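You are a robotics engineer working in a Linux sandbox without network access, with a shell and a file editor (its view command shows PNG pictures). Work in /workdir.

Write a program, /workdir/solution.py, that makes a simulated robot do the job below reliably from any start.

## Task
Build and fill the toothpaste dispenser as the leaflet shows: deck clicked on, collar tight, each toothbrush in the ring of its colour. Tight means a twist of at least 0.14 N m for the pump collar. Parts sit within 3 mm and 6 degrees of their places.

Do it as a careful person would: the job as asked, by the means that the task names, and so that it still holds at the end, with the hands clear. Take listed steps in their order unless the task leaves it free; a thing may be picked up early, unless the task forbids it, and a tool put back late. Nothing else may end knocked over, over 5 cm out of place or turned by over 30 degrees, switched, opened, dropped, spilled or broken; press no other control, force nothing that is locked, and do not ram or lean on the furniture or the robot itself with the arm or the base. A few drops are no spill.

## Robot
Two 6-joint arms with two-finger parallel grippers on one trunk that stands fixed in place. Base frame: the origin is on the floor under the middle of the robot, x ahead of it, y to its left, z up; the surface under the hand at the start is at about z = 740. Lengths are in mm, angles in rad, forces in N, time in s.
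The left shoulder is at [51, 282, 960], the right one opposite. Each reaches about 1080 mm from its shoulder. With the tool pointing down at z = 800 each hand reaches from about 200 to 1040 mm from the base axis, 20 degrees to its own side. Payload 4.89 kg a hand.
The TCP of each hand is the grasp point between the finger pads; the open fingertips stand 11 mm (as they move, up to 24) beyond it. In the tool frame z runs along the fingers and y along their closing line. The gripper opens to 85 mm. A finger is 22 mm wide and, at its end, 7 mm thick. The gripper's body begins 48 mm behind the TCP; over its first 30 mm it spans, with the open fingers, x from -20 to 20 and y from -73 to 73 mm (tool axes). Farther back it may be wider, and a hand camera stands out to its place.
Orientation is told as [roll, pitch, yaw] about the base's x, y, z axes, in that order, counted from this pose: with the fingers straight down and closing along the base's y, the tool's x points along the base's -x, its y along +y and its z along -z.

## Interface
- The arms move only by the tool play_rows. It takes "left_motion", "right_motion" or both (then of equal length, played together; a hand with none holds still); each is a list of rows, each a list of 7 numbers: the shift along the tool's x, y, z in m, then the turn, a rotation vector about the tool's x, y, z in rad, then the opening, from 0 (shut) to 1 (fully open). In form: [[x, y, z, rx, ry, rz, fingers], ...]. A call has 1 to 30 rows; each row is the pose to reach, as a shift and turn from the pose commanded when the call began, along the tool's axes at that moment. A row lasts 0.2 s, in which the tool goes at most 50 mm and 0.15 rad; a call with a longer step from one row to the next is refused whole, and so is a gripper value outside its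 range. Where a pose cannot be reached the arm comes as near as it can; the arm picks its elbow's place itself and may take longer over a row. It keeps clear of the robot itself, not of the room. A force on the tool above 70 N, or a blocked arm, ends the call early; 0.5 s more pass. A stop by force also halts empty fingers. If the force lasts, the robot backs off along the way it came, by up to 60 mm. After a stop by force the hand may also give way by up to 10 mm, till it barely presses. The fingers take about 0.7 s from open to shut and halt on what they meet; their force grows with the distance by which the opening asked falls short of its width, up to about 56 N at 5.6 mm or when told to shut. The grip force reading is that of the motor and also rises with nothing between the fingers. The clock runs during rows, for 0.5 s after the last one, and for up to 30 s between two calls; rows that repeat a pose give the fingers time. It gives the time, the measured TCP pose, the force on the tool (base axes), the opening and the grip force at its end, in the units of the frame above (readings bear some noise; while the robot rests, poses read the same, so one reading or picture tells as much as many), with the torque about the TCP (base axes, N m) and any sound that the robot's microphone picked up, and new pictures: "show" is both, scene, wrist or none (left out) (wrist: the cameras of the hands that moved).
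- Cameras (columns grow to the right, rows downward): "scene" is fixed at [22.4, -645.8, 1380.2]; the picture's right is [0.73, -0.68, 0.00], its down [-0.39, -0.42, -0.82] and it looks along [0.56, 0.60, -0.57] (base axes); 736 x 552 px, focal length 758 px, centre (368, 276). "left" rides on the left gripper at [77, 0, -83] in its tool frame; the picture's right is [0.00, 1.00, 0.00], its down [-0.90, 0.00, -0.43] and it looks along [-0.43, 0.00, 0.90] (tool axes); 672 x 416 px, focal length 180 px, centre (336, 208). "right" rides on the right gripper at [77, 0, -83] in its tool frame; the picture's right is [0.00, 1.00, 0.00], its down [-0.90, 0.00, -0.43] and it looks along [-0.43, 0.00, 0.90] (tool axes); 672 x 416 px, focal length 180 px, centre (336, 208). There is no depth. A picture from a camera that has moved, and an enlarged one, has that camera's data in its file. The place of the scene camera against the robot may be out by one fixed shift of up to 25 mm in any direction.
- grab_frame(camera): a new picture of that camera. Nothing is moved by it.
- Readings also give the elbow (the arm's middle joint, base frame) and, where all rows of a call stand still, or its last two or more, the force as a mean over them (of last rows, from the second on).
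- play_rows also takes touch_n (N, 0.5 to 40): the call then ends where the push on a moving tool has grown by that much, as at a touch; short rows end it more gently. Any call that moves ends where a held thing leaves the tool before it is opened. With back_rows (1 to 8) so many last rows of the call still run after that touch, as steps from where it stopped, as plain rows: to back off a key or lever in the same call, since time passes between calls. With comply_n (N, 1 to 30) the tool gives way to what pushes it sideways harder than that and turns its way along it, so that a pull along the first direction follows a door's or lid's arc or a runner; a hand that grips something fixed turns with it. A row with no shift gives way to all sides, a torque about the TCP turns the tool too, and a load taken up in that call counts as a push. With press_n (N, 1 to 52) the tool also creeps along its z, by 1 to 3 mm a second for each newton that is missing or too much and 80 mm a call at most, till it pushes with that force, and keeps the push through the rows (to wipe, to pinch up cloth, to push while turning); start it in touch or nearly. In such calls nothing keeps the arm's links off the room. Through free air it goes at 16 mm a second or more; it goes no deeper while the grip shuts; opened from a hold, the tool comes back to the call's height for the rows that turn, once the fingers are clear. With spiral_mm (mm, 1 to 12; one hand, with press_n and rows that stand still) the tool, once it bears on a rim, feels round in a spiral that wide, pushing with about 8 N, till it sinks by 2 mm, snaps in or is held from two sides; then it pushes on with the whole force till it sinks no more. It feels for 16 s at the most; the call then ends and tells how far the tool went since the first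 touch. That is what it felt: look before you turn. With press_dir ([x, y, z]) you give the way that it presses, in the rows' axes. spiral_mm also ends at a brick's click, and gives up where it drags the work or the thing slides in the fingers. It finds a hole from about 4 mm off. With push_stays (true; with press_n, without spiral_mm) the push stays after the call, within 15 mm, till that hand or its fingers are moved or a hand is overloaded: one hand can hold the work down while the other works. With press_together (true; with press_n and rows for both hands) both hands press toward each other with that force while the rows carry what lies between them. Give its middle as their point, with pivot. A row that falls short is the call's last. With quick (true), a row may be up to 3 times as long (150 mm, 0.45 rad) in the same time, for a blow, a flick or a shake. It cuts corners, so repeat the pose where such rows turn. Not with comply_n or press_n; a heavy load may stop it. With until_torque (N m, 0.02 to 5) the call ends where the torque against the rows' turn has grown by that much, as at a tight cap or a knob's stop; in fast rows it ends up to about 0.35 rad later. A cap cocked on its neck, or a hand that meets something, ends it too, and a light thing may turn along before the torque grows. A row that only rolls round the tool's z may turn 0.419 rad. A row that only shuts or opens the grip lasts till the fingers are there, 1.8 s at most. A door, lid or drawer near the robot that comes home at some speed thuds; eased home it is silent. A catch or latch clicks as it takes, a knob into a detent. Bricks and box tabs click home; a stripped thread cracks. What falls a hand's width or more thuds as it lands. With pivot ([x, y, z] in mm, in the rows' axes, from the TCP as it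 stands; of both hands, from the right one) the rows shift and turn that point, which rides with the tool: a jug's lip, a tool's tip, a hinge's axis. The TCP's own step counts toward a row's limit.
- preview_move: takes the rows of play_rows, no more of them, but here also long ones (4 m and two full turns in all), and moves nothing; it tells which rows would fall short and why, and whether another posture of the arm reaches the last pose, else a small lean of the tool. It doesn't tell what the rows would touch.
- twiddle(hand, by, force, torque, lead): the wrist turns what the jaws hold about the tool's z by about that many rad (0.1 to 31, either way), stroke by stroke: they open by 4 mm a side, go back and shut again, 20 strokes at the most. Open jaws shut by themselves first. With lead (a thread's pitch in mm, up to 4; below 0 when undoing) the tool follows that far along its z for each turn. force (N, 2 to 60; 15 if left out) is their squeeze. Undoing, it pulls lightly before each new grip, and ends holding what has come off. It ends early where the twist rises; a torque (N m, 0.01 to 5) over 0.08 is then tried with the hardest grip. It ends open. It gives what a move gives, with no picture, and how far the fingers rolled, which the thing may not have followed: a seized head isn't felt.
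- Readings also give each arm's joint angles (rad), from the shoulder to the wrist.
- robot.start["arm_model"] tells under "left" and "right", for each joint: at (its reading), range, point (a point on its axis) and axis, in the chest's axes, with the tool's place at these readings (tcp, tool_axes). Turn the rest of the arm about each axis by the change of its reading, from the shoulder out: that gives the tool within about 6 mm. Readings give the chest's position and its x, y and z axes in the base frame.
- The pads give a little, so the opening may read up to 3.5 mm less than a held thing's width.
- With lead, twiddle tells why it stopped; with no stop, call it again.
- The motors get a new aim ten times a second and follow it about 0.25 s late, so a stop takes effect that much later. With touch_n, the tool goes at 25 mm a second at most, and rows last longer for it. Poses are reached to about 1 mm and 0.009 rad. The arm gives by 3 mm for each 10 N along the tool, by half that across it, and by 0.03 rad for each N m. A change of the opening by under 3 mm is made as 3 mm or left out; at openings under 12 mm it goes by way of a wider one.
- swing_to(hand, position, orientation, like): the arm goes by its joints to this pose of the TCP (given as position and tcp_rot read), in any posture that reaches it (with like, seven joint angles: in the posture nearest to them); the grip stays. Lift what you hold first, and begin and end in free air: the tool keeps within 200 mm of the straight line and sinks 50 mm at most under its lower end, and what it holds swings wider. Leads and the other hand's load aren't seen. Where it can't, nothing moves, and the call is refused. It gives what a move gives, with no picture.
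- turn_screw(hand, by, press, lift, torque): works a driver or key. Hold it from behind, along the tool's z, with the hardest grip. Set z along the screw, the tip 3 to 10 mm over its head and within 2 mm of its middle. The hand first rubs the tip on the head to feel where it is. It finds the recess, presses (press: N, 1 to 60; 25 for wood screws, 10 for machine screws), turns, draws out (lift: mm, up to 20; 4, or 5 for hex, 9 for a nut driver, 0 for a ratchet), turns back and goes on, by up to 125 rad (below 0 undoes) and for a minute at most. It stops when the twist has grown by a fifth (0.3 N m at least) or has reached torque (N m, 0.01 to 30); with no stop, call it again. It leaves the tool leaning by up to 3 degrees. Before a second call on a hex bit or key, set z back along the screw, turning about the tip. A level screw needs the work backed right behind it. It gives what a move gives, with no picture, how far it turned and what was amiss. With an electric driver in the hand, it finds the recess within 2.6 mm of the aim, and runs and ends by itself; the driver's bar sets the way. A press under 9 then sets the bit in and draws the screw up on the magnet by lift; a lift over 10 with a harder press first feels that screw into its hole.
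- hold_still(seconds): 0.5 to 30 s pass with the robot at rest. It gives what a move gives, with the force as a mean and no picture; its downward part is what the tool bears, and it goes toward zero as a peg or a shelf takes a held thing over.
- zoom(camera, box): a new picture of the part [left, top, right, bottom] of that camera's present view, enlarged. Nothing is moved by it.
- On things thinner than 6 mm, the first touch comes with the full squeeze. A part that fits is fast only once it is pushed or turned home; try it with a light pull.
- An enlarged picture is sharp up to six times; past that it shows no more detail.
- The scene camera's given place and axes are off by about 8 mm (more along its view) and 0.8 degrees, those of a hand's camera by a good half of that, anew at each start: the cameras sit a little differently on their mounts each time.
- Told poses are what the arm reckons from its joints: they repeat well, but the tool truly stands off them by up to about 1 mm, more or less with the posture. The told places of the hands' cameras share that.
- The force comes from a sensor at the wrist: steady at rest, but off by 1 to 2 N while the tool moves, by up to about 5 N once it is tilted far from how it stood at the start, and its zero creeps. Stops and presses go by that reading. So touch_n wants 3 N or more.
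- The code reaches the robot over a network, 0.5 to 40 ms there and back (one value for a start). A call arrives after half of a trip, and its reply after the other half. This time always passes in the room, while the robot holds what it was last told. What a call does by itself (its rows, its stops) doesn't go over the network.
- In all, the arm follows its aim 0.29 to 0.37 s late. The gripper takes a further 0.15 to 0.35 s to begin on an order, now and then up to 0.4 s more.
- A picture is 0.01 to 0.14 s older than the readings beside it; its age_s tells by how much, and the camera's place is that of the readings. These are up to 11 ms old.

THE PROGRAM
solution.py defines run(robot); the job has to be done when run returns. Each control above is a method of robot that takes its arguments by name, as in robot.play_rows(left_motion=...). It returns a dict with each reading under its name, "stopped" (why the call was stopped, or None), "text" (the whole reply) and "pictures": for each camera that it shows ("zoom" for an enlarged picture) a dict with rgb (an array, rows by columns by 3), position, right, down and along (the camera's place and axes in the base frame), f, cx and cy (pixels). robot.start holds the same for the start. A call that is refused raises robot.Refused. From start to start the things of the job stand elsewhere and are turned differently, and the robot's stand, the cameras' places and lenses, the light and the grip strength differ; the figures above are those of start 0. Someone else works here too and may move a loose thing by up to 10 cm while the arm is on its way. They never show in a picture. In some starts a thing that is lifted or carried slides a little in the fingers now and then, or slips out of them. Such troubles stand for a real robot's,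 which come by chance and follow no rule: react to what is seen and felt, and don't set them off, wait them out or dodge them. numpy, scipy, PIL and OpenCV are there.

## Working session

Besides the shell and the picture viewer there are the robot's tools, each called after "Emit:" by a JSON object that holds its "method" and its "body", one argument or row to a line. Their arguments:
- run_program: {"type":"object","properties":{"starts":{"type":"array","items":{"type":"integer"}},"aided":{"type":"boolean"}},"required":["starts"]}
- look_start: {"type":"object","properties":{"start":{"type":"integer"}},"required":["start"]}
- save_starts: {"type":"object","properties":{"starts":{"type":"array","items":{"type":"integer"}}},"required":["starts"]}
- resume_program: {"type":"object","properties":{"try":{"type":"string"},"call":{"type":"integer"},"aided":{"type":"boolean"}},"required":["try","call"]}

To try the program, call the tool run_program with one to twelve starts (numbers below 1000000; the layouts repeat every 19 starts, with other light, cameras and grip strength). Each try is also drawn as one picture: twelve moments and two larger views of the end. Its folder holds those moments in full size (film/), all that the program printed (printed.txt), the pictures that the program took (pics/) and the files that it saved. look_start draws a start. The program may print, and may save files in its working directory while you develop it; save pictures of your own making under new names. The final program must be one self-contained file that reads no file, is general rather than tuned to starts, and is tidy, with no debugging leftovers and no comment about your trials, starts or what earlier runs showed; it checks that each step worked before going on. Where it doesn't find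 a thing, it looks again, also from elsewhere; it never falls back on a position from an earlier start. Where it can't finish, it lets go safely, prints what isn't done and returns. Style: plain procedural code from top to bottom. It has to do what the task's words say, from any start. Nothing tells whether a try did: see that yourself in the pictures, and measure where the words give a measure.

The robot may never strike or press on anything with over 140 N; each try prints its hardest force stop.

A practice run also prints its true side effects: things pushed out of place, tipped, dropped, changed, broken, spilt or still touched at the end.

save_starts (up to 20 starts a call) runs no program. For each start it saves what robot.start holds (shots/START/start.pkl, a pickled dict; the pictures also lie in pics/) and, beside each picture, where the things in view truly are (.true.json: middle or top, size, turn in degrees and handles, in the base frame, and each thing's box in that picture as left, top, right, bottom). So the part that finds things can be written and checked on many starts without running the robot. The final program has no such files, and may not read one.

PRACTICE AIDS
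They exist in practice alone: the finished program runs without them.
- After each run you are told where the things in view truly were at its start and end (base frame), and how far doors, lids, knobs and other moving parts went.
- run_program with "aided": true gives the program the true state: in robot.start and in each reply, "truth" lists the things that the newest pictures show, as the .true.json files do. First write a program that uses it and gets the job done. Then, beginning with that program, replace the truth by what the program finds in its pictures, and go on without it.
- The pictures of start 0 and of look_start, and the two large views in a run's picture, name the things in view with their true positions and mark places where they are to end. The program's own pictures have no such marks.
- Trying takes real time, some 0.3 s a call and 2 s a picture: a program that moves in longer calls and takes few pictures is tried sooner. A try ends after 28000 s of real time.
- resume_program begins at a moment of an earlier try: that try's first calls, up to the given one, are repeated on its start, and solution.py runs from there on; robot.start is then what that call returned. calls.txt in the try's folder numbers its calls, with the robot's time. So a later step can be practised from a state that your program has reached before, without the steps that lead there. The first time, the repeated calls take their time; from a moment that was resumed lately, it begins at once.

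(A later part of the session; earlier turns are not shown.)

```bash
cd /workdir && cat src/00_head.py src/10_shapes.py src/20_parts.py
```

```text
"""Builds and fills the toothpaste dispenser with two arms and their wrist cameras.

Lengths are in mm. A pose is a 4 x 4 matrix in the base frame. A part's own frame has its
origin in the middle of its foot, z up and y toward the back, as it sits in the dispenser.
"""
import functools
import itertools

import cv2
import numpy as np
from scipy.optimize import least_squares
from scipy.spatial.transform import Rotation

TABLE = 740.0
HANDS = ("left", "right")
SIDE = {"left": 1, "right": -1}
OTHER = {"left": "right", "right": "left"}
UP = np.array([0.0, 0.0, 1.0])


# ---------------------------------------------------------------- poses

def shift(x=0.0, y=0.0, z=0.0):
    pose = np.eye(4)
    pose[:3, 3] = x, y, z
    return pose


def turn(axis, degrees):
    i, j = {"x": (1, 2), "y": (2, 0), "z": (0, 1)}[axis]
    c, s = np.cos(np.radians(degrees)), np.sin(np.radians(degrees))
    pose = np.eye(4)
    pose[i, i], pose[i, j], pose[j, i], pose[j, j] = c, -s, s, c
    return pose


def inverse(pose):
    return np.linalg.inv(pose)


def apply(pose, points):
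    return np.asarray(points, float) @ pose[:3, :3].T + pose[:3, 3]


def nudged(pose, step, pivot):
    """The pose shifted by step[:3] and turned by the rotation vector step[3:] about pivot."""
    motion = np.eye(4)
    motion[:3, :3] = Rotation.from_rotvec(step[3:6]).as_matrix()
    motion[:3, 3] = pivot + step[:3] - motion[:3, :3] @ pivot
    return motion @ pose


def rotation_vector(pose):
    return Rotation.from_matrix(pose[:3, :3]).as_rotvec()


def heading(pose):
    return np.degrees(np.arctan2(pose[1, 0], pose[0, 0]))


def ground_plan(pose):
    """The place and heading of a pose, without its height and tilt."""
    return shift(*pose[:2, 3]) @ turn("z", heading(pose))


def angle_between(a, b):
    return np.degrees(np.arctan2(np.linalg.norm(np.cross(a, b)), np.dot(a, b)))


def unit(vectors):
    return vectors / np.maximum(np.linalg.norm(vectors, axis=-1, keepdims=True), 1e-12)


DOWN = turn("y", 180)


# ---------------------------------------------------------------- shapes

def capped(rings):
    """Closes a stack of outlines at both ends."""
    rings = np.array(rings, float)
    ends = [np.broadcast_to(ring.mean(0), ring.shape) for ring in (rings[0], rings[-1])]
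    return np.array([ends[0], *rings, ends[1]])


def box(x0, x1, y0, y1, z0, z1):
    return capped([[(x1, y1, z), (x0, y1, z), (x0, y0, z), (x1, y0, z)] for z in (z0, z1)])


def prism(half_x, half_y, radius, profile, x=0.0, y=0.0):
    """A rectangle with round corners, swept along a profile of (inset, height) pairs."""
    angles = np.radians(np.arange(4)[:, None] * 90 + np.linspace(0, 90, 4)).ravel()
    sign_x, sign_y = np.repeat([1, -1, -1, 1], 4), np.repeat([1, 1, -1, -1], 4)
    rings = []
    for inset, z in profile:
        r = max(radius - inset, 0.05)
        rings.append(np.c_[x + sign_x * (half_x - inset - r) + r * np.cos(angles),
                           y + sign_y * (half_y - inset - r) + r * np.sin(angles),
                           np.full(len(angles), z)])
    return capped(rings)


def lathe(profile, x=0.0, y=0.0, corners=32):
    """A round body from (radius, height) pairs, or an oval one from (x, y radius, height)."""
    angles = np.arange(corners) * 2 * np.pi / corners
    return capped([np.c_[x + level[0] * np.cos(angles), y + level[-2] * np.sin(angles),
                         np.full(corners, level[-1])] for level in profile])


def filleted(z0, z1, radius):
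    """The profile of a slab with rounded edges."""
    arc = [(radius * (1 - np.sin(a)), radius * (1 - np.cos(a))) for a in np.radians([0, 30, 60, 90])]
    return [(inset, z0 + rise) for inset, rise in arc] + [(inset, z1 - rise) for inset, rise in arc[::-1]]


def mesh(solids):
    """Edges and triangles of a list of (colour, solid) pairs."""
    edges, edge_colours, faces, normals, colours = [], [], [], [], []
    for colour, rings in solids:
        ahead = np.roll(rings, -1, axis=1)
        normal = unit(np.cross(ahead[1:] - rings[:-1], rings[1:] - ahead[:-1]))
        for edge in ((rings[1:-1], ahead[1:-1], normal[:-1], normal[1:]),
                     (rings[1:-2], rings[2:-1], np.roll(normal, 1, axis=1)[1:-1], normal[1:-1])):
            edges.append(np.stack(edge, axis=2).reshape(-1, 4, 3))
            edge_colours += [colour] * len(edges[-1])
        for face in ((rings[:-1], ahead[:-1], ahead[1:]), (rings[:-1], ahead[1:], rings[1:])):
            faces.append(np.stack(face, axis=2).reshape(-1, 3, 3))
            normals.append(normal.reshape(-1, 3))
            colours += [colour] * len(normals[-1])
    edges, faces = np.concatenate(edges), np.concatenate(faces)
    areas = np.linalg.norm(np.cross(faces[:, 1] - faces[:, 0], faces[:, 2] - faces[:, 0]), axis=1) / 2
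    bend = (np.cross(edges[:, 2], edges[:, 3]) * unit(edges[:, 1] - edges[:, 0])).sum(1)
    level = np.abs(edges[:, 1, 2] - edges[:, 0, 2]) < 1e-9
    real = areas > 1e-6
    low, high = faces.min((0, 1)), faces.max((0, 1))
    return {"edges": edges, "edge_colours": np.array(edge_colours), "sharp": np.where(level, -bend, bend) > 0.85,
            "faces": faces[real], "normals": np.concatenate(normals)[real], "areas": areas[real],
            "colours": np.array(colours)[real], "middle": (low + high) / 2,
            "corners": np.array(list(itertools.product(*zip(low, high))))}


def part(*solids):
    """A mesh, with its outermost corners and with dots spread over its surface."""
    model = mesh(solids)
    random = np.random.default_rng(0)
    chosen = random.choice(len(model["areas"]), 900, p=model["areas"] / model["areas"].sum())
    weights = random.dirichlet((1, 1, 1), len(chosen))
    vertices = model["faces"].reshape(-1, 3)
    return {**model, "dots": (model["faces"][chosen] * weights[:, :, None]).sum(1), "dot_colours": model["colours"][chosen],
            "extremes": np.unique(vertices[(vertices @ random.normal(size=(3, 80))).argmax(0)], axis=0)}

# ---------------------------------------------------------------- the things on the table

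BRUSHES = ("red brush", "yellow brush", "green brush", "blue brush")
BEAKERS = ("first beaker", "second beaker")
ROUND = ("collar", *BEAKERS)
RING_X = {name: -96.0 + 34 * k for k, name in enumerate(BRUSHES)}
RING_Y = 40.0
DECK_TOP = 12.0


def rim(z0, z1, thickness):
    return [(0, z0), (0, z1), (thickness, z1), (thickness, z0)]


def case_model():
    walls = [box(-118, 118, -63, 63, 0, 4), box(-118, 118, 59, 63, 0, 62),
             box(-118, -114, -62.9, 62.9, 0, 61.9), box(114, 118, -62.9, 62.9, 0, 61.9),
             box(-118, -97.2, -63, -59, 0, 62), box(-97.2, -54.8, -63, -59, 0, 12),
             box(-54.8, 31.2, -63, -59, 0, 62), box(31.2, 88.8, -63, -59, 35, 62), box(88.8, 118, -63, -59, 0, 62)]
    sockets = [prism(19.5, 19.5, 2, rim(1, 22, 3), -76, -22), prism(67.5, 17.5, 2, rim(1, 12, 3), -45, 40)]
    runners = [box(28.4, 31.2, -60, 4.2, 1, 16), box(88.8, 91.6, -60, 4.2, 1, 16), box(31.2, 88.8, 1.4, 4.2, 1, 16)]
    slot = [box(-105.7, -102.7, -60, -51, 1, 54), box(-49.3, -46.3, -60, -51, 1, 54),
            box(-105.7, -97, -53.1, -50.1, 1, 54), box(-55, -46.3, -53.1, -50.1, 1, 54)]
    return part(*[("plain", solid) for solid in walls + sockets + runners + slot])


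def deck_model():
    rings = [(name.split()[0], lathe([(11.5, 12), (11.5, 12.4), (6.2, 12.4), (6.2, 12)], x, RING_Y, 24))
             for name, x in RING_X.items()]
    plate = [prism(118, 63, 4, [(0, 6), (0, 12)]), box(-113, 113, -58, 58, 0, 6),
             prism(45, 3, 1.5, filleted(8, 32, 1.5), -3, 13), prism(34.5, 28.5, 2, rim(11, 18, 2.8), 2, -28),
             *[lathe([(25.7, 11), (25.7, 19), (23.2, 19), (23.2, 11)], 84, y) for y in (-31, 31)]]
    return part(*[("plain", solid) for solid in plate], *rings, ("any", lathe([(12.5, 11), (12.5, 12.01)], -76, -22)))


def brush_model(colour):
    handle = [(5.5, 0), (5.5, 75), (6.3, 88), (6.5, 99), (5.7, 116), (3.1, 135)]
    return part((colour, lathe(handle, corners=20)), ("plain", lathe([(3, 130), (3, 158)], corners=20)),
                ("plain", prism(6, 2.5, 2.4, filleted(156, 186, 2.4))), ("any", box(-4.8, 4.8, -11.5, 0, 159, 183)))


def tube_model(squash=1.0):
    """The toothpaste tube, narrowed by a factor when it is in a grip."""
    def body(*heights):
        return [(16 + 9 * share, 16 - 15 * share ** 2, z) for z in heights for share in [(z - 29.6) / 117.4]]

    solids = [("plain", lathe([(5, 0), (6, 1), (6, 23), *body(29.6, 53)])), ("label", lathe(body(53, 77, 100, 124))),
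              ("plain", lathe(body(124, 147))), ("plain", box(-25, 25, -1, 1, 147, 155))]
    return part(*[(colour, solid * (squash, 1, 1)) for colour, solid in solids])


MODELS = {
    "case": case_model(),
    "deck": deck_model(),
    "pump": part(("teal", prism(16, 16, 4, filleted(0, 58, 4))),
                 ("plain", lathe([(12, 57), (12, 81), (11, 82), (7.8, 82), (6.4, 80.6), (6.4, 60)]))),
    "brush rest": part(("azure", prism(64, 14, 3, [(0, 0), (0, 15)])), ("azure", prism(3, 11, 1.5, filleted(5, 54, 1.5))),
                       *[("any", lathe([(6.5, 14), (6.5, 15.01)], x, 0, 24)) for x in (-51, -17, 17, 51)]),
    "paddle": part(("plain", prism(26, 2.2, 0.8, [(0.8, 0), (0, 0.8), (0, 56.2), (0.8, 57)]))),
    "drawer": part(("plain", prism(28, 32, 3.5, [(0, 0), (0, 30), (2.8, 30), (2.8, 3)])),
                   ("plain", prism(7, 10.3, 3, filleted(5, 25, 3), 0, -39.7))),
    "collar": part(("plain", lathe([(12.4, 0), (19, 0), (19, 17), (12.6, 17), (12.4, 0)])[1:-1])),
    "soap holder": part(("plain", prism(31, 25, 5.5, [(0, 0), (0, 16), (2.9, 16), (2.9, 3)]))),
    "soap": part(("yellow", prism(26, 19, 8, filleted(0, 24, 8)))),
    "tube": tube_model(),
    "paddle block": part(("wood", prism(40, 70, 4, [(0, 0), (0, 30)]))),
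    "brush block": part(("wood", prism(90, 25, 4, [(0, 0), (0, 40)]))),
    "leaflet": part(("paper", capped([box(-210, 210, 0.466 * z, 0.466 * z + 2, z, z)[1] for z in range(0, 267, 19)])),
                    ("any", box(-210, 210, 3, 190, 0, 2))),
    **{name: part(("pale", lathe([(21.7, 0), (27, 78), (25, 78), (19.8, 3)]))) for name in BEAKERS},
    **{name: brush_model(name.split()[0]) for name in BRUSHES},
}


# the blocks in which some parts stand at first, and their possible poses there
HOMES = {"paddle": ("paddle block", [turn("z", yaw) @ shift(0, -45, 4) for yaw in (0, 180)]),
         **{name: ("brush block", [turn("z", yaw) @ shift(45 * k - 67.5, 0, 4) for k in range(4) for yaw in (0, 180)])
            for name in BRUSHES}}


def lying(name, rotation, height=0.0):
    """A part turned over and resting at a height above the table."""
    return shift(z=TABLE + height - apply(rotation, MODELS[name]["faces"])[..., 2].min()) @ rotation


# how things lie on the table at first, and how else they may lie after a fall
ATTITUDES = {**{name: [] if name in HOMES else [shift(z=TABLE)] for name in MODELS},
             "tube": [shift(z=TABLE + 13.3) @ turn("x", 97.2) @ shift(z=-77.5)]}
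FALLEN = {"pump": [lying("pump", turn("x", 90))],
          "collar": [lying("collar", turn("x", 90))],
          "brush rest": [lying("brush rest", turn("x", 90))],
          "paddle": [lying("paddle", turn("x", 90), height) for height in (0, 30)],
          **{name: [lying(name, turn("x", 86.1))] for name in BEAKERS},
          **{name: [lying(name, turn("x", 89.5) @ turn("z", roll)) for roll in (90, 180, 270)] for name in BRUSHES}}
SEARCH_ORDER = ("case", "leaflet", "paddle block", "brush block", "paddle", *BRUSHES, *BEAKERS,
                "tube", "pump", "brush rest", "soap", "drawer", "soap holder", "collar")
```

```bash
cd /workdir && cat src/30_edges.py src/40_camera.py src/45_detect.py
```

```text
# ---------------------------------------------------------------- fitting outlines to pictures

# how far a thing may be from where it is believed to be: shifts along x, y, z and turns about them
STANDING = (5, 5, 0.7, 0.004, 0.004, 0.1)
LOOSE = (5, 5, 5, 0.08, 0.08, 0.1)
SEATED = (0.8, 0.8, 0.2, 0.005, 0.005, 0.02)
PLACED = (1.2, 1.2, 0.6, 0.012, 0.012, 0.035)
GRIPPED = (0.5, 0.8, 0.3, 0.01, 0.01, 0.02)
SLID = (3, 0.6, 3, 0.02, 0.1, 0.04)
SEEN = 0.17


def project(view, points):
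    seen = (points - view["eye"]) @ view["axes"]
    return view["f"] * seen[..., :2] / np.maximum(seen[..., 2:], 1.0) + view["centre"]


def onto_plane(view, pixels, z):
    rays = np.c_[(pixels - view["centre"]) / view["f"], np.ones(len(pixels))] @ view["axes"].T
    return view["eye"] + rays * ((z - view["eye"][2]) / rays[:, 2:])


def in_picture(view, pixels, border=0):
    height, width = view["rgb"].shape[:2]
    return ((pixels >= border) & (pixels <= (width - 1 - border, height - 1 - border))).all(-1)


def sample(image, pixels):
    """Image values at a two-dimensional array of pixel positions."""
    return cv2.remap(image, pixels.astype(np.float32), None, cv2.INTER_LINEAR,
                     borderMode=cv2.BORDER_REPLICATE)


def hidden(eye, points, bodies):
    """Which points are covered, seen from the eye, by one of the (model, pose) bodies."""
    covered = np.zeros(len(points), bool)
    for model, pose in bodies:
        origin = apply(inverse(pose), eye)
        rays = (points - eye) @ pose[:3, :3]
        slabs = (model["corners"][[0, -1], None] - origin) / np.where(np.abs(rays) < 1e-9, 1e-9, rays)
        near = np.flatnonzero((slabs.min(0).max(1) <= np.minimum(slabs.max(0).min(1), 1)) & ~covered)
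        if not len(near):
            continue
        a, b, c = (model["faces"] - origin).transpose(1, 0, 2)
        facing = (a * model["normals"]).sum(1) < 0
        a, b, c, normals, rays = a[facing], b[facing], c[facing], model["normals"][facing], rays[near]
        through = (rays @ np.cross(a, b).T <= 0) & (rays @ np.cross(b, c).T <= 0) & (rays @ np.cross(c, a).T <= 0)
        covered[near] = (through & (rays @ normals.T < (a * normals).sum(1) - 0.05)).any(1)
    return covered


def contour(model, pose, view, bodies, spacing=5.0):
    """Evenly spaced visible spots on a model's outline: edge numbers and shares along them."""
    edges = model["edges"]
    toward = apply(inverse(pose), view["eye"]) - edges[:, 0]
    front = (edges[:, 2:] * toward[:, None]).sum(2) > 0
    drawn = np.flatnonzero((front[:, 0] != front[:, 1]) | (model["sharp"] & front.all(1)))
    ends = project(view, apply(pose, edges[drawn, :2]))
    lengths = np.clip(np.linalg.norm(ends[:, 1] - ends[:, 0], axis=1), 1e-6, 1500)
    total = np.cumsum(lengths)
    spots = np.arange(spacing / 2, total[-1], max(spacing, total[-1] / 1200))
    which = np.searchsorted(total, spots)
    numbers, shares = drawn[which], 1 - (total[which] - spots) / lengths[which]
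    points = apply(pose, edge_points(model, numbers, shares) + 0.2 * edges[numbers, 2:].sum(1))
    keep = in_picture(view, project(view, points), 4)
    keep[keep] = ~hidden(view["eye"], points[keep], [(model, pose), *bodies, *view["bodies"]])
    return numbers[keep], shares[keep]


def edge_points(model, numbers, shares):
    edges = model["edges"][numbers]
    return edges[:, 0] + shares[:, None] * (edges[:, 1] - edges[:, 0])


def edge_profiles(model, pose, view, numbers, shares, reach, scale):
    """The picture's edges across the outline, to reach pixels on either side: their strength and how their colour suits."""
    points = apply(pose, edge_points(model, numbers, shares))
    along = unit(model["edges"][numbers, 1] - model["edges"][numbers, 0]) @ pose[:3, :3].T
    pixels = project(view, points)
    tangent = unit(project(view, points + 0.1 * along) - pixels)[:, None]
    across = tangent[..., ::-1] * (1, -1)
    grid = pixels[:, None] + np.arange(-reach - 1, reach + 2)[:, None] * across
    colours = sum(sample(view["rgb"], grid + side * tangent) for side in (-1.5, 0, 1.5)) / 3
    strength = np.linalg.norm(colours[:, 2:] - colours[:, :-2], axis=2)
    names, which = np.unique(model["edge_colours"][numbers], return_inverse=True)
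    beside = [labels_at(view["labels"], grid[:, 2:-2] + side * (1.5 + scale) * across) for side in (-1, 1)]
    own = np.array([likeness(name) for name in names])[which[:, None], beside].max(0)
    return points, across[:, 0], strength, np.clip(2 * own, 0.3, 1)


def nearest_edges(strength, suits, spread):
    """For each profile the offset of the likeliest edge, and how clear that edge is (0 to 1)."""
    before, middle, after = strength[:, :-2], strength[:, 1:-1], strength[:, 2:]
    offsets = np.arange(middle.shape[1]) - middle.shape[1] // 2
    peaks = np.where((middle >= before) & (middle > after), np.maximum(middle - 4, 0), 0)
    best = np.arange(len(peaks)), (suits * peaks ** 0.7 * np.exp(-0.5 * (offsets / spread) ** 2)).argmax(1)
    fraction = 0.5 * (after[best] - before[best]) / np.maximum(2 * middle[best] - before[best] - after[best], 1e-6)
    return offsets[best[1]] + np.clip(fraction, -0.5, 0.5), suits[best] * peaks[best] / (peaks[best] + 15)


def pixel_rates(view, points, across):
    """How many pixels each point moves across its edge for each mm along x, y and z."""
    seen = (points - view["eye"]) @ view["axes"]
    depthwise = -(seen[:, :2] * across).sum(1) / seen[:, 2]
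    return view["f"] / seen[:, 2:] * np.c_[across, depthwise] @ view["axes"].T


def edge_matches(model, pose, view, bodies, spread):
    """Outline points, the ways across their edges, the picture's edges along those ways, and weights."""
    numbers, shares = contour(model, pose, view, bodies)
    if len(numbers) < 8:
        return np.zeros((0, 3)), np.zeros((0, 3)), np.zeros(0), np.zeros(0)
    scale = view["f"] / max((apply(pose, model["middle"]) - view["eye"]) @ view["axes"][:, 2], 60)
    spread = np.clip(spread * scale, 1.2, 40)
    points, across, strength, suits = edge_profiles(model, pose, view, numbers, shares, int(2.5 * spread) + 2, scale)
    offsets, clarity = nearest_edges(strength, suits, spread)
    rates = pixel_rates(view, points, across)
    weights = clarity / (1 + (offsets / (0.7 * spread)) ** 2) ** 2
    return points, unit(rates), offsets / np.linalg.norm(rates, axis=1), weights


def refine(model, pose, views, bodies, slack, frame, change, spreads):
    """Draws a model onto the nearest edges. Gives the share of its outline found, its change and its pose."""
    local, origin, stiffness = inverse(frame) @ pose, np.zeros(3), np.diag(0.25 / np.square(slack))
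    for spread in spreads:
        pose = frame @ nudged(local, change, origin)
        matches = [edge_matches(model, pose, view, bodies, spread) for view in views]
        points, ways, gaps, weights = map(np.concatenate, zip(*matches))
        if len(points) < 15:
            return 0.0, change, pose
        ways = ways @ frame[:3, :3]
        rates = np.c_[ways, np.cross(apply(inverse(frame), points) - change[:3], ways)]
        change = change + np.linalg.solve(rates.T * weights @ rates + stiffness,
                                          rates.T @ (weights * gaps) - stiffness @ change)
    rarity = (ways @ np.linalg.inv(ways.T @ ways / len(ways) + 0.08 * np.eye(3)) * ways).sum(1)
    return weights @ rarity / rarity.mean() / (len(weights) + 10), change, frame @ nudged(local, change, origin)


def fit(model, pose, views, bodies, slack, frame=None, tries=16):
    """The pose near the given one in which a model best fits the views, and the share of its outline found.

    slack tells how far it may plausibly have shifted along and turned about the axes of frame.
    """
    frame = shift(*apply(pose, model["middle"])) if frame is None else frame
    spreads = [spread for spread in (2.5, 1.5, 0.8, 0.4, 0.25) if spread <= max(slack)]
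    random = np.random.default_rng(0)
    best = refine(model, pose, views, bodies, slack, frame, np.zeros(6), spreads[-3:])
    for k in range(tries):
        draw = random.normal(size=6) * slack
        start = draw * 2 * k / tries if k < tries / 2 else best[1] + 0.3 * draw
        trial = refine(model, pose, views, bodies, slack, frame, start, spreads)
        if trial[0] > best[0] + 0.01:
            best = trial
    found, change, _ = refine(model, pose, views, bodies, slack, frame, best[1], (0.4, 0.25, 0.25))
    if slack is STANDING:
        change[2:5] = 0
    return frame @ nudged(inverse(frame) @ pose, change, np.zeros(3)), found


# ---------------------------------------------------------------- the wrist cameras

RING_HUES = ((0, 16), (46, 14), (128, 28), (224, 22))


def camera_pose(picture):
    pose = shift(*picture["position"])
    pose[:3, :3] = Rotation.from_matrix(np.c_[picture["right"], picture["down"], picture["along"]]).as_matrix()
    return pose


def mounted(view, mount):
    """The view with its told place corrected by the camera's error on its mount."""
    camera = view["told"] @ mount
    return {**view, "eye": camera[:3, 3], "axes": camera[:3, :3]}


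def view_of(picture, mount, grey, bodies):
    view = mounted({"rgb": cv2.GaussianBlur(picture["rgb"].astype(np.float32), (0, 0), 0.7),
                    "told": camera_pose(picture), "f": picture["f"], "bodies": bodies,
                    "centre": np.array([picture["cx"], picture["cy"]]) - 0.5}, mount)
    return {**view, "labels": colour_labels(view, grey)}


def ring_centres(view):
    """The middles of the four coloured rings of the deck as it lies on the table, or None."""
    hue, saturation, _ = cv2.split(cv2.cvtColor(view["rgb"] / 255, cv2.COLOR_RGB2HSV))
    discs = []
    for wanted, band in RING_HUES:
        mask = (np.abs((hue - wanted + 180) % 360 - 180) < band) & (saturation > 0.38)
        discs.append([])
        for outline in cv2.findContours(mask.astype(np.uint8), cv2.RETR_LIST, cv2.CHAIN_APPROX_NONE)[0]:
            if len(outline) > 20:
                flat = onto_plane(view, outline[:, 0], TABLE + DECK_TOP)[:, :2].astype(np.float32)
                centre, radius = cv2.minEnclosingCircle(flat)
                if 9 < radius < 14 and cv2.contourArea(flat) > 2.4 * radius ** 2:
                    discs[-1].append((*centre, TABLE + DECK_TOP))
    for row in itertools.product(*discs):
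        steps = np.diff(row, axis=0)
        if np.abs(steps - steps.mean(0)).max() < 2.5 and abs(np.linalg.norm(steps.mean(0)) - 34) < 5:
            return np.array(row)
    return None


def deck_pose(rings):
    along = rings[-1] - rings[0]
    return (shift(*rings.mean(0)) @ turn("z", np.degrees(np.arctan2(along[1], along[0])))
            @ shift(-np.mean(list(RING_X.values())), -RING_Y, -DECK_TOP))


def solve_mount(views):
    """How a camera sits on its mount, from several views of the deck. Gives that and the deck's pose, or None."""
    found = [(view, rings) for view in views if (rings := ring_centres(view)) is not None]
    if len(found) < 3:
        return None
    origin, rough = np.zeros(3), deck_pose(found[-1][1])
    spots = [(x, RING_Y, DECK_TOP) for x in RING_X.values()]

    def unpack(values):
        return nudged(np.eye(4), values, origin), rough @ shift(*values[6:8]) @ turn("z", values[8])

    def misses(values):
        mount, deck = unpack(values)
        seen = [onto_plane(mounted(view, mount), project(view, rings), TABLE + DECK_TOP) for view, rings in found]
        return np.r_[(seen - apply(deck, spots)).ravel(), values[:3] / 40, values[3:6] * 30]

    mount, deck = unpack(least_squares(misses, np.zeros(9), x_scale="jac").x)
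    stiffness = np.diag(0.25 / np.square([9, 9, 9, 0.1, 0.1, 0.1, 9, 9, 0.001, 0.003, 0.003, 0.1]))
    for spread in (1.2, 0.8, 0.6, 0.4, 0.4):
        rates, gaps, weights = [], [], []
        for view in views:
            view = mounted(view, mount)
            points, ways, gap, weight = edge_matches(MODELS["deck"], deck, view, [], spread)
            rates.append(np.c_[-ways @ view["axes"], -np.cross(points - view["eye"], ways) @ view["axes"],
                               ways, np.cross(points - deck[:3, 3], ways)])
            gaps.append(gap)
            weights.append(weight)
        agreement = min(weight.sum() / max(len(weight), 1) for weight in weights)
        rates, gaps, weights = map(np.concatenate, (rates, gaps, weights))
        step = np.linalg.solve(rates.T * weights @ rates + stiffness, rates.T @ (weights * gaps))
        mount, deck = mount @ nudged(np.eye(4), step, origin), nudged(deck, step[6:], deck[:3, 3])
    return (mount, deck) if agreement > 0.2 else None


# ---------------------------------------------------------------- finding things by colour and shape

# log(red / green) and log(blue / green), with the deck's grey as neutral
TINTS = {"plain": [(0, 0), (0.06, -0.07)], "pale": [(-0.14, -0.01), (-0.06, -0.06)],
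         "room": [(0.09, -0.19), (0.14, -0.3)],
         "table": [(0.15, -0.13), (0.21, -0.23)], "wood": [(0.26, -0.36), (0.3, -0.44)],
         "yellow": [(0.27, -0.62), (0.3, -1.2)], "red": [(0.5, -0.22), (1, -0.1)],
         "green": [(-0.03, -0.5), (-0.5, -0.7)], "blue": [(0.06, 0.24), (-0.25, 0.55)],
         "teal": [(-0.28, -0.14), (-0.7, -0.15)], "azure": [(-0.28, 0.17), (-0.55, 0.29)]}
COLOURS = [*TINTS, "covered"]
COVERED = len(TINTS)
MIXTURES = {"any": dict.fromkeys(TINTS, 1), "plain": {"plain": 1, "room": 0.6, "pale": 0.4},
            "pale": {"pale": 1, "plain": 0.4, "teal": 0.4}, "label": {"teal": 1, "pale": 0.7, "plain": 0.4},
            "paper": {**dict.fromkeys(TINTS, 0.5), "plain": 1, "table": 0.1}}
COMPASS = lathe([(1, 0)], corners=12)[1, :, :2].astype(np.float32)


@functools.cache
def likeness(colour):
    return np.array([MIXTURES.get(colour, {colour: 1}).get(seen, 0) for seen in COLOURS], np.float32)


def colour_labels(view, grey):
    """The colour of each pixel, given the camera's picture of grey. Until that is known, all counts as plain."""
    if grey is None:
        return np.zeros(view["rgb"].shape[:2], np.uint8)
    levels = np.log(view["rgb"] / grey.astype(np.float32) + 6)
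    red, blue = levels[..., 0] - levels[..., 1], levels[..., 2] - levels[..., 1]
    distances = [np.minimum(*[(red - u) ** 2 + (blue - v) ** 2 for u, v in pair]) for pair in TINTS.values()]
    labels = np.argmin(distances, axis=0).astype(np.uint8)
    for model, pose in view["bodies"]:
        labels[silhouette(view, model, pose)] = COVERED
    return labels


def silhouette(view, model, pose):
    mask = np.zeros(view["rgb"].shape[:2], np.uint8)
    for face in np.clip(project(view, apply(pose, model["faces"])), -9999, 9999).round().astype(np.int32):
        cv2.fillConvexPoly(mask, face, 1)
    return cv2.dilate(mask, np.ones((5, 5))) > 0


def labels_at(labels, pixels):
    """The labels at pixel positions; outside the picture all counts as covered."""
    height, width = labels.shape
    columns, rows = np.moveaxis(np.rint(np.clip(pixels, -1, (width, height))).astype(np.int32), -1, 0)
    within = (columns >= 0) & (columns < width) & (rows >= 0) & (rows < height)
    return np.where(within, labels.take(rows * width + columns, mode="clip"), COVERED)


def table_limits(views):
    """The nearest and the farthest corner of the table top, as far as the views show it."""
    xs, ys = np.arange(150, 1400, 5.0), np.arange(-1100, 1100, 5.0)
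    grid = np.stack(np.meshgrid(xs, ys, [TABLE]), axis=-1)[:, :, 0]
    labels = np.array([labels_at(view["labels"], project(view, grid)) for view in views])
    bare = (labels == COLOURS.index("table")).sum(0) > 0.4 * (labels != COVERED).sum(0)
    return np.transpose([values[bare.sum(k) > 0.3 * bare.sum(k).max()][[0, -1]] for k, values in enumerate((xs, ys))])


def inside(limits, points):
    """How far points lie within the edges of the table."""
    return np.minimum(points[..., :2] - limits[0], limits[1] - points[..., :2]).min(-1)


def unexplained(view, known, table):
    """The view's labels without what the known things and the room around the table account for."""
    labels = view["labels"].copy()
    for model, pose in known:
        own = np.max([likeness(colour) for colour in set(model["colours"]) - {"any"}], axis=0) > 0
        labels[silhouette(view, model, pose) & own[labels]] = COVERED
    rows, columns = np.nonzero(labels <= COLOURS.index("room"))
    beyond = inside(table, onto_plane(view, np.c_[columns, rows], TABLE)) < 3
    labels[rows[beyond], columns[beyond]] = COVERED
    return labels


def colour_scores(model, poses, views, labels):
    """For each pose, how well the views show the model's colours there and other colours around it."""
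    chosen = np.flatnonzero(model["dot_colours"] != "any")[:90]
    wanted = np.array([likeness(colour) for colour in model["dot_colours"][chosen]])
    foreign = np.r_[1 - wanted.max(0)[:-1], 0.7]
    dots = np.r_[model["dots"][chosen], model["extremes"]] @ poses[:, :3, :3].transpose(0, 2, 1) + poses[:, None, :3, 3]
    hits, around, seen = np.zeros((3, len(poses)))
    for view, label in zip(views, labels):
        pixels = project(view, dots).astype(np.float32)
        shown, pixels = labels_at(label, pixels[:, :len(chosen)]), pixels[:, len(chosen):]
        weight = (shown != COVERED).mean(1)
        scale = view["f"] / np.maximum((dots[:, 0] - view["eye"]) @ view["axes"][:, 2], 50)
        halo = np.take_along_axis(pixels, (pixels @ COMPASS.T).argmax(1)[:, :, None], axis=1) + 7 * scale[:, None, None] * COMPASS
        halo = np.concatenate([halo, (halo + np.roll(halo, 1, axis=1)) / 2], axis=1)
        hits += wanted[np.arange(len(chosen)), shown].mean(1)
        around += weight * foreign[labels_at(label, halo)].mean(1)
        seen += weight
    return hits / (seen + 0.25) * (0.3 + 0.7 * around / (seen + 1e-6))


def turned(poses, middle, angles, steps):
    """Poses turned about the vertical through a middle point and moved over the table."""
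    motions = np.tile(np.eye(4), (len(poses), 1, 1))
    motions[:, :3, :3] = Rotation.from_rotvec(np.outer(angles, UP)).as_matrix()
    pivots = poses[:, :3, :3] @ middle + poses[:, :3, 3]
    motions[:, :3, 3] = pivots + steps * (1, 1, 0) - (motions[:, :3, :3] @ pivots[:, :, None])[:, :, 0]
    return motions @ poses


def coloured_spots(colour, height, views, labels, random):
    """Places at a height where the views show a colour, with small patches not crowded out by large ones."""
    spots = [np.zeros((0, 3))]
    for view, label in zip(views, labels):
        _, patches, stats, _ = cv2.connectedComponentsWithStats(cv2.erode((label == colour).astype(np.uint8), None))
        pixels = np.argwhere(patches > 0)
        share = stats[patches[patches > 0], 4] ** -0.5
        spots.append(onto_plane(view, pixels[random.random(len(pixels)) < share, ::-1], height))
    spots = np.concatenate(spots)
    shown = np.array([labels_at(label, project(view, spots)) for view, label in zip(views, labels)])
    return random.permutation(spots[(shown == COLOURS.index("table")).sum(0) <= 0.5 * (shown != COVERED).sum(0)])


def likely_poses(model, attitude, views, labels):
    """A few distinct poses, in one attitude and height, at which the colours suit a model."""
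    random, middle, colours = np.random.default_rng(0), model["middle"], list(model["dot_colours"])
    main = likeness(max(sorted(set(colours) - {"any"}), key=colours.count)).argmax()
    spots = coloured_spots(main, apply(attitude, middle)[2], views, labels, random)
    if not len(spots):
        return []
    poses = turned(np.tile(attitude, (2000, 1, 1)), middle, random.uniform(0, 2 * np.pi, 2000),
                   np.resize(spots, (2000, 3)) - apply(attitude, middle))
    size = np.ptp(model["corners"], axis=0).max()
    for reach in (1, 0.6, 0.3, 0.15, 0):
        scores, best = colour_scores(model, poses, views, labels), []
        while len(best) < 16 and scores.max() > 0.12:
            best.append((scores.max(), poses[scores.argmax()]))
            apart = np.linalg.norm((poses - best[-1][1])[:, :3] @ np.c_[model["corners"], np.ones(8)].T, axis=1).max(1)
            scores[apart < 0.2 * size + 8] = 0
        if not best or reach == 0:
            return [pose for score, pose in best[:6] if score > 0.75 * best[0][0]]
        noise = random.normal(size=(len(best) * 30, 3)) * reach
        noise[::30] = 0
        poses = turned(np.repeat([pose for _, pose in best], 30, axis=0), middle, 0.3 * noise[:, 2], (4 + size / 15) * noise)


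def detect(model, guesses, attitudes, views, known, table):
    """The best supported pose of a thing, near a guess or anywhere in one of the attitudes, and its support (0 to 1)."""
    labels = [unexplained(view, known, table) for view in views]

    def best_of(poses, tries):
        fits = [fit(model, pose, views, known, STANDING, tries=tries) for pose in poses]
        return max(((pose, found * colour_scores(model, pose[None], views, labels)[0]) for pose, found in fits),
                   key=lambda result: result[1])

    rough = [pose for attitude in attitudes for pose in likely_poses(model, attitude, views, labels)]
    if rough:
        pose, _ = best_of([best_of(rough, 2)[0]], 10)
        guesses = [*guesses, *turned(np.tile(pose, (8, 1, 1)), model["middle"] * UP, np.arange(8) * np.pi / 4, np.zeros(3))]
    return best_of([best_of(guesses, 2)[0]], 6) if guesses else (None, 0.0)
```

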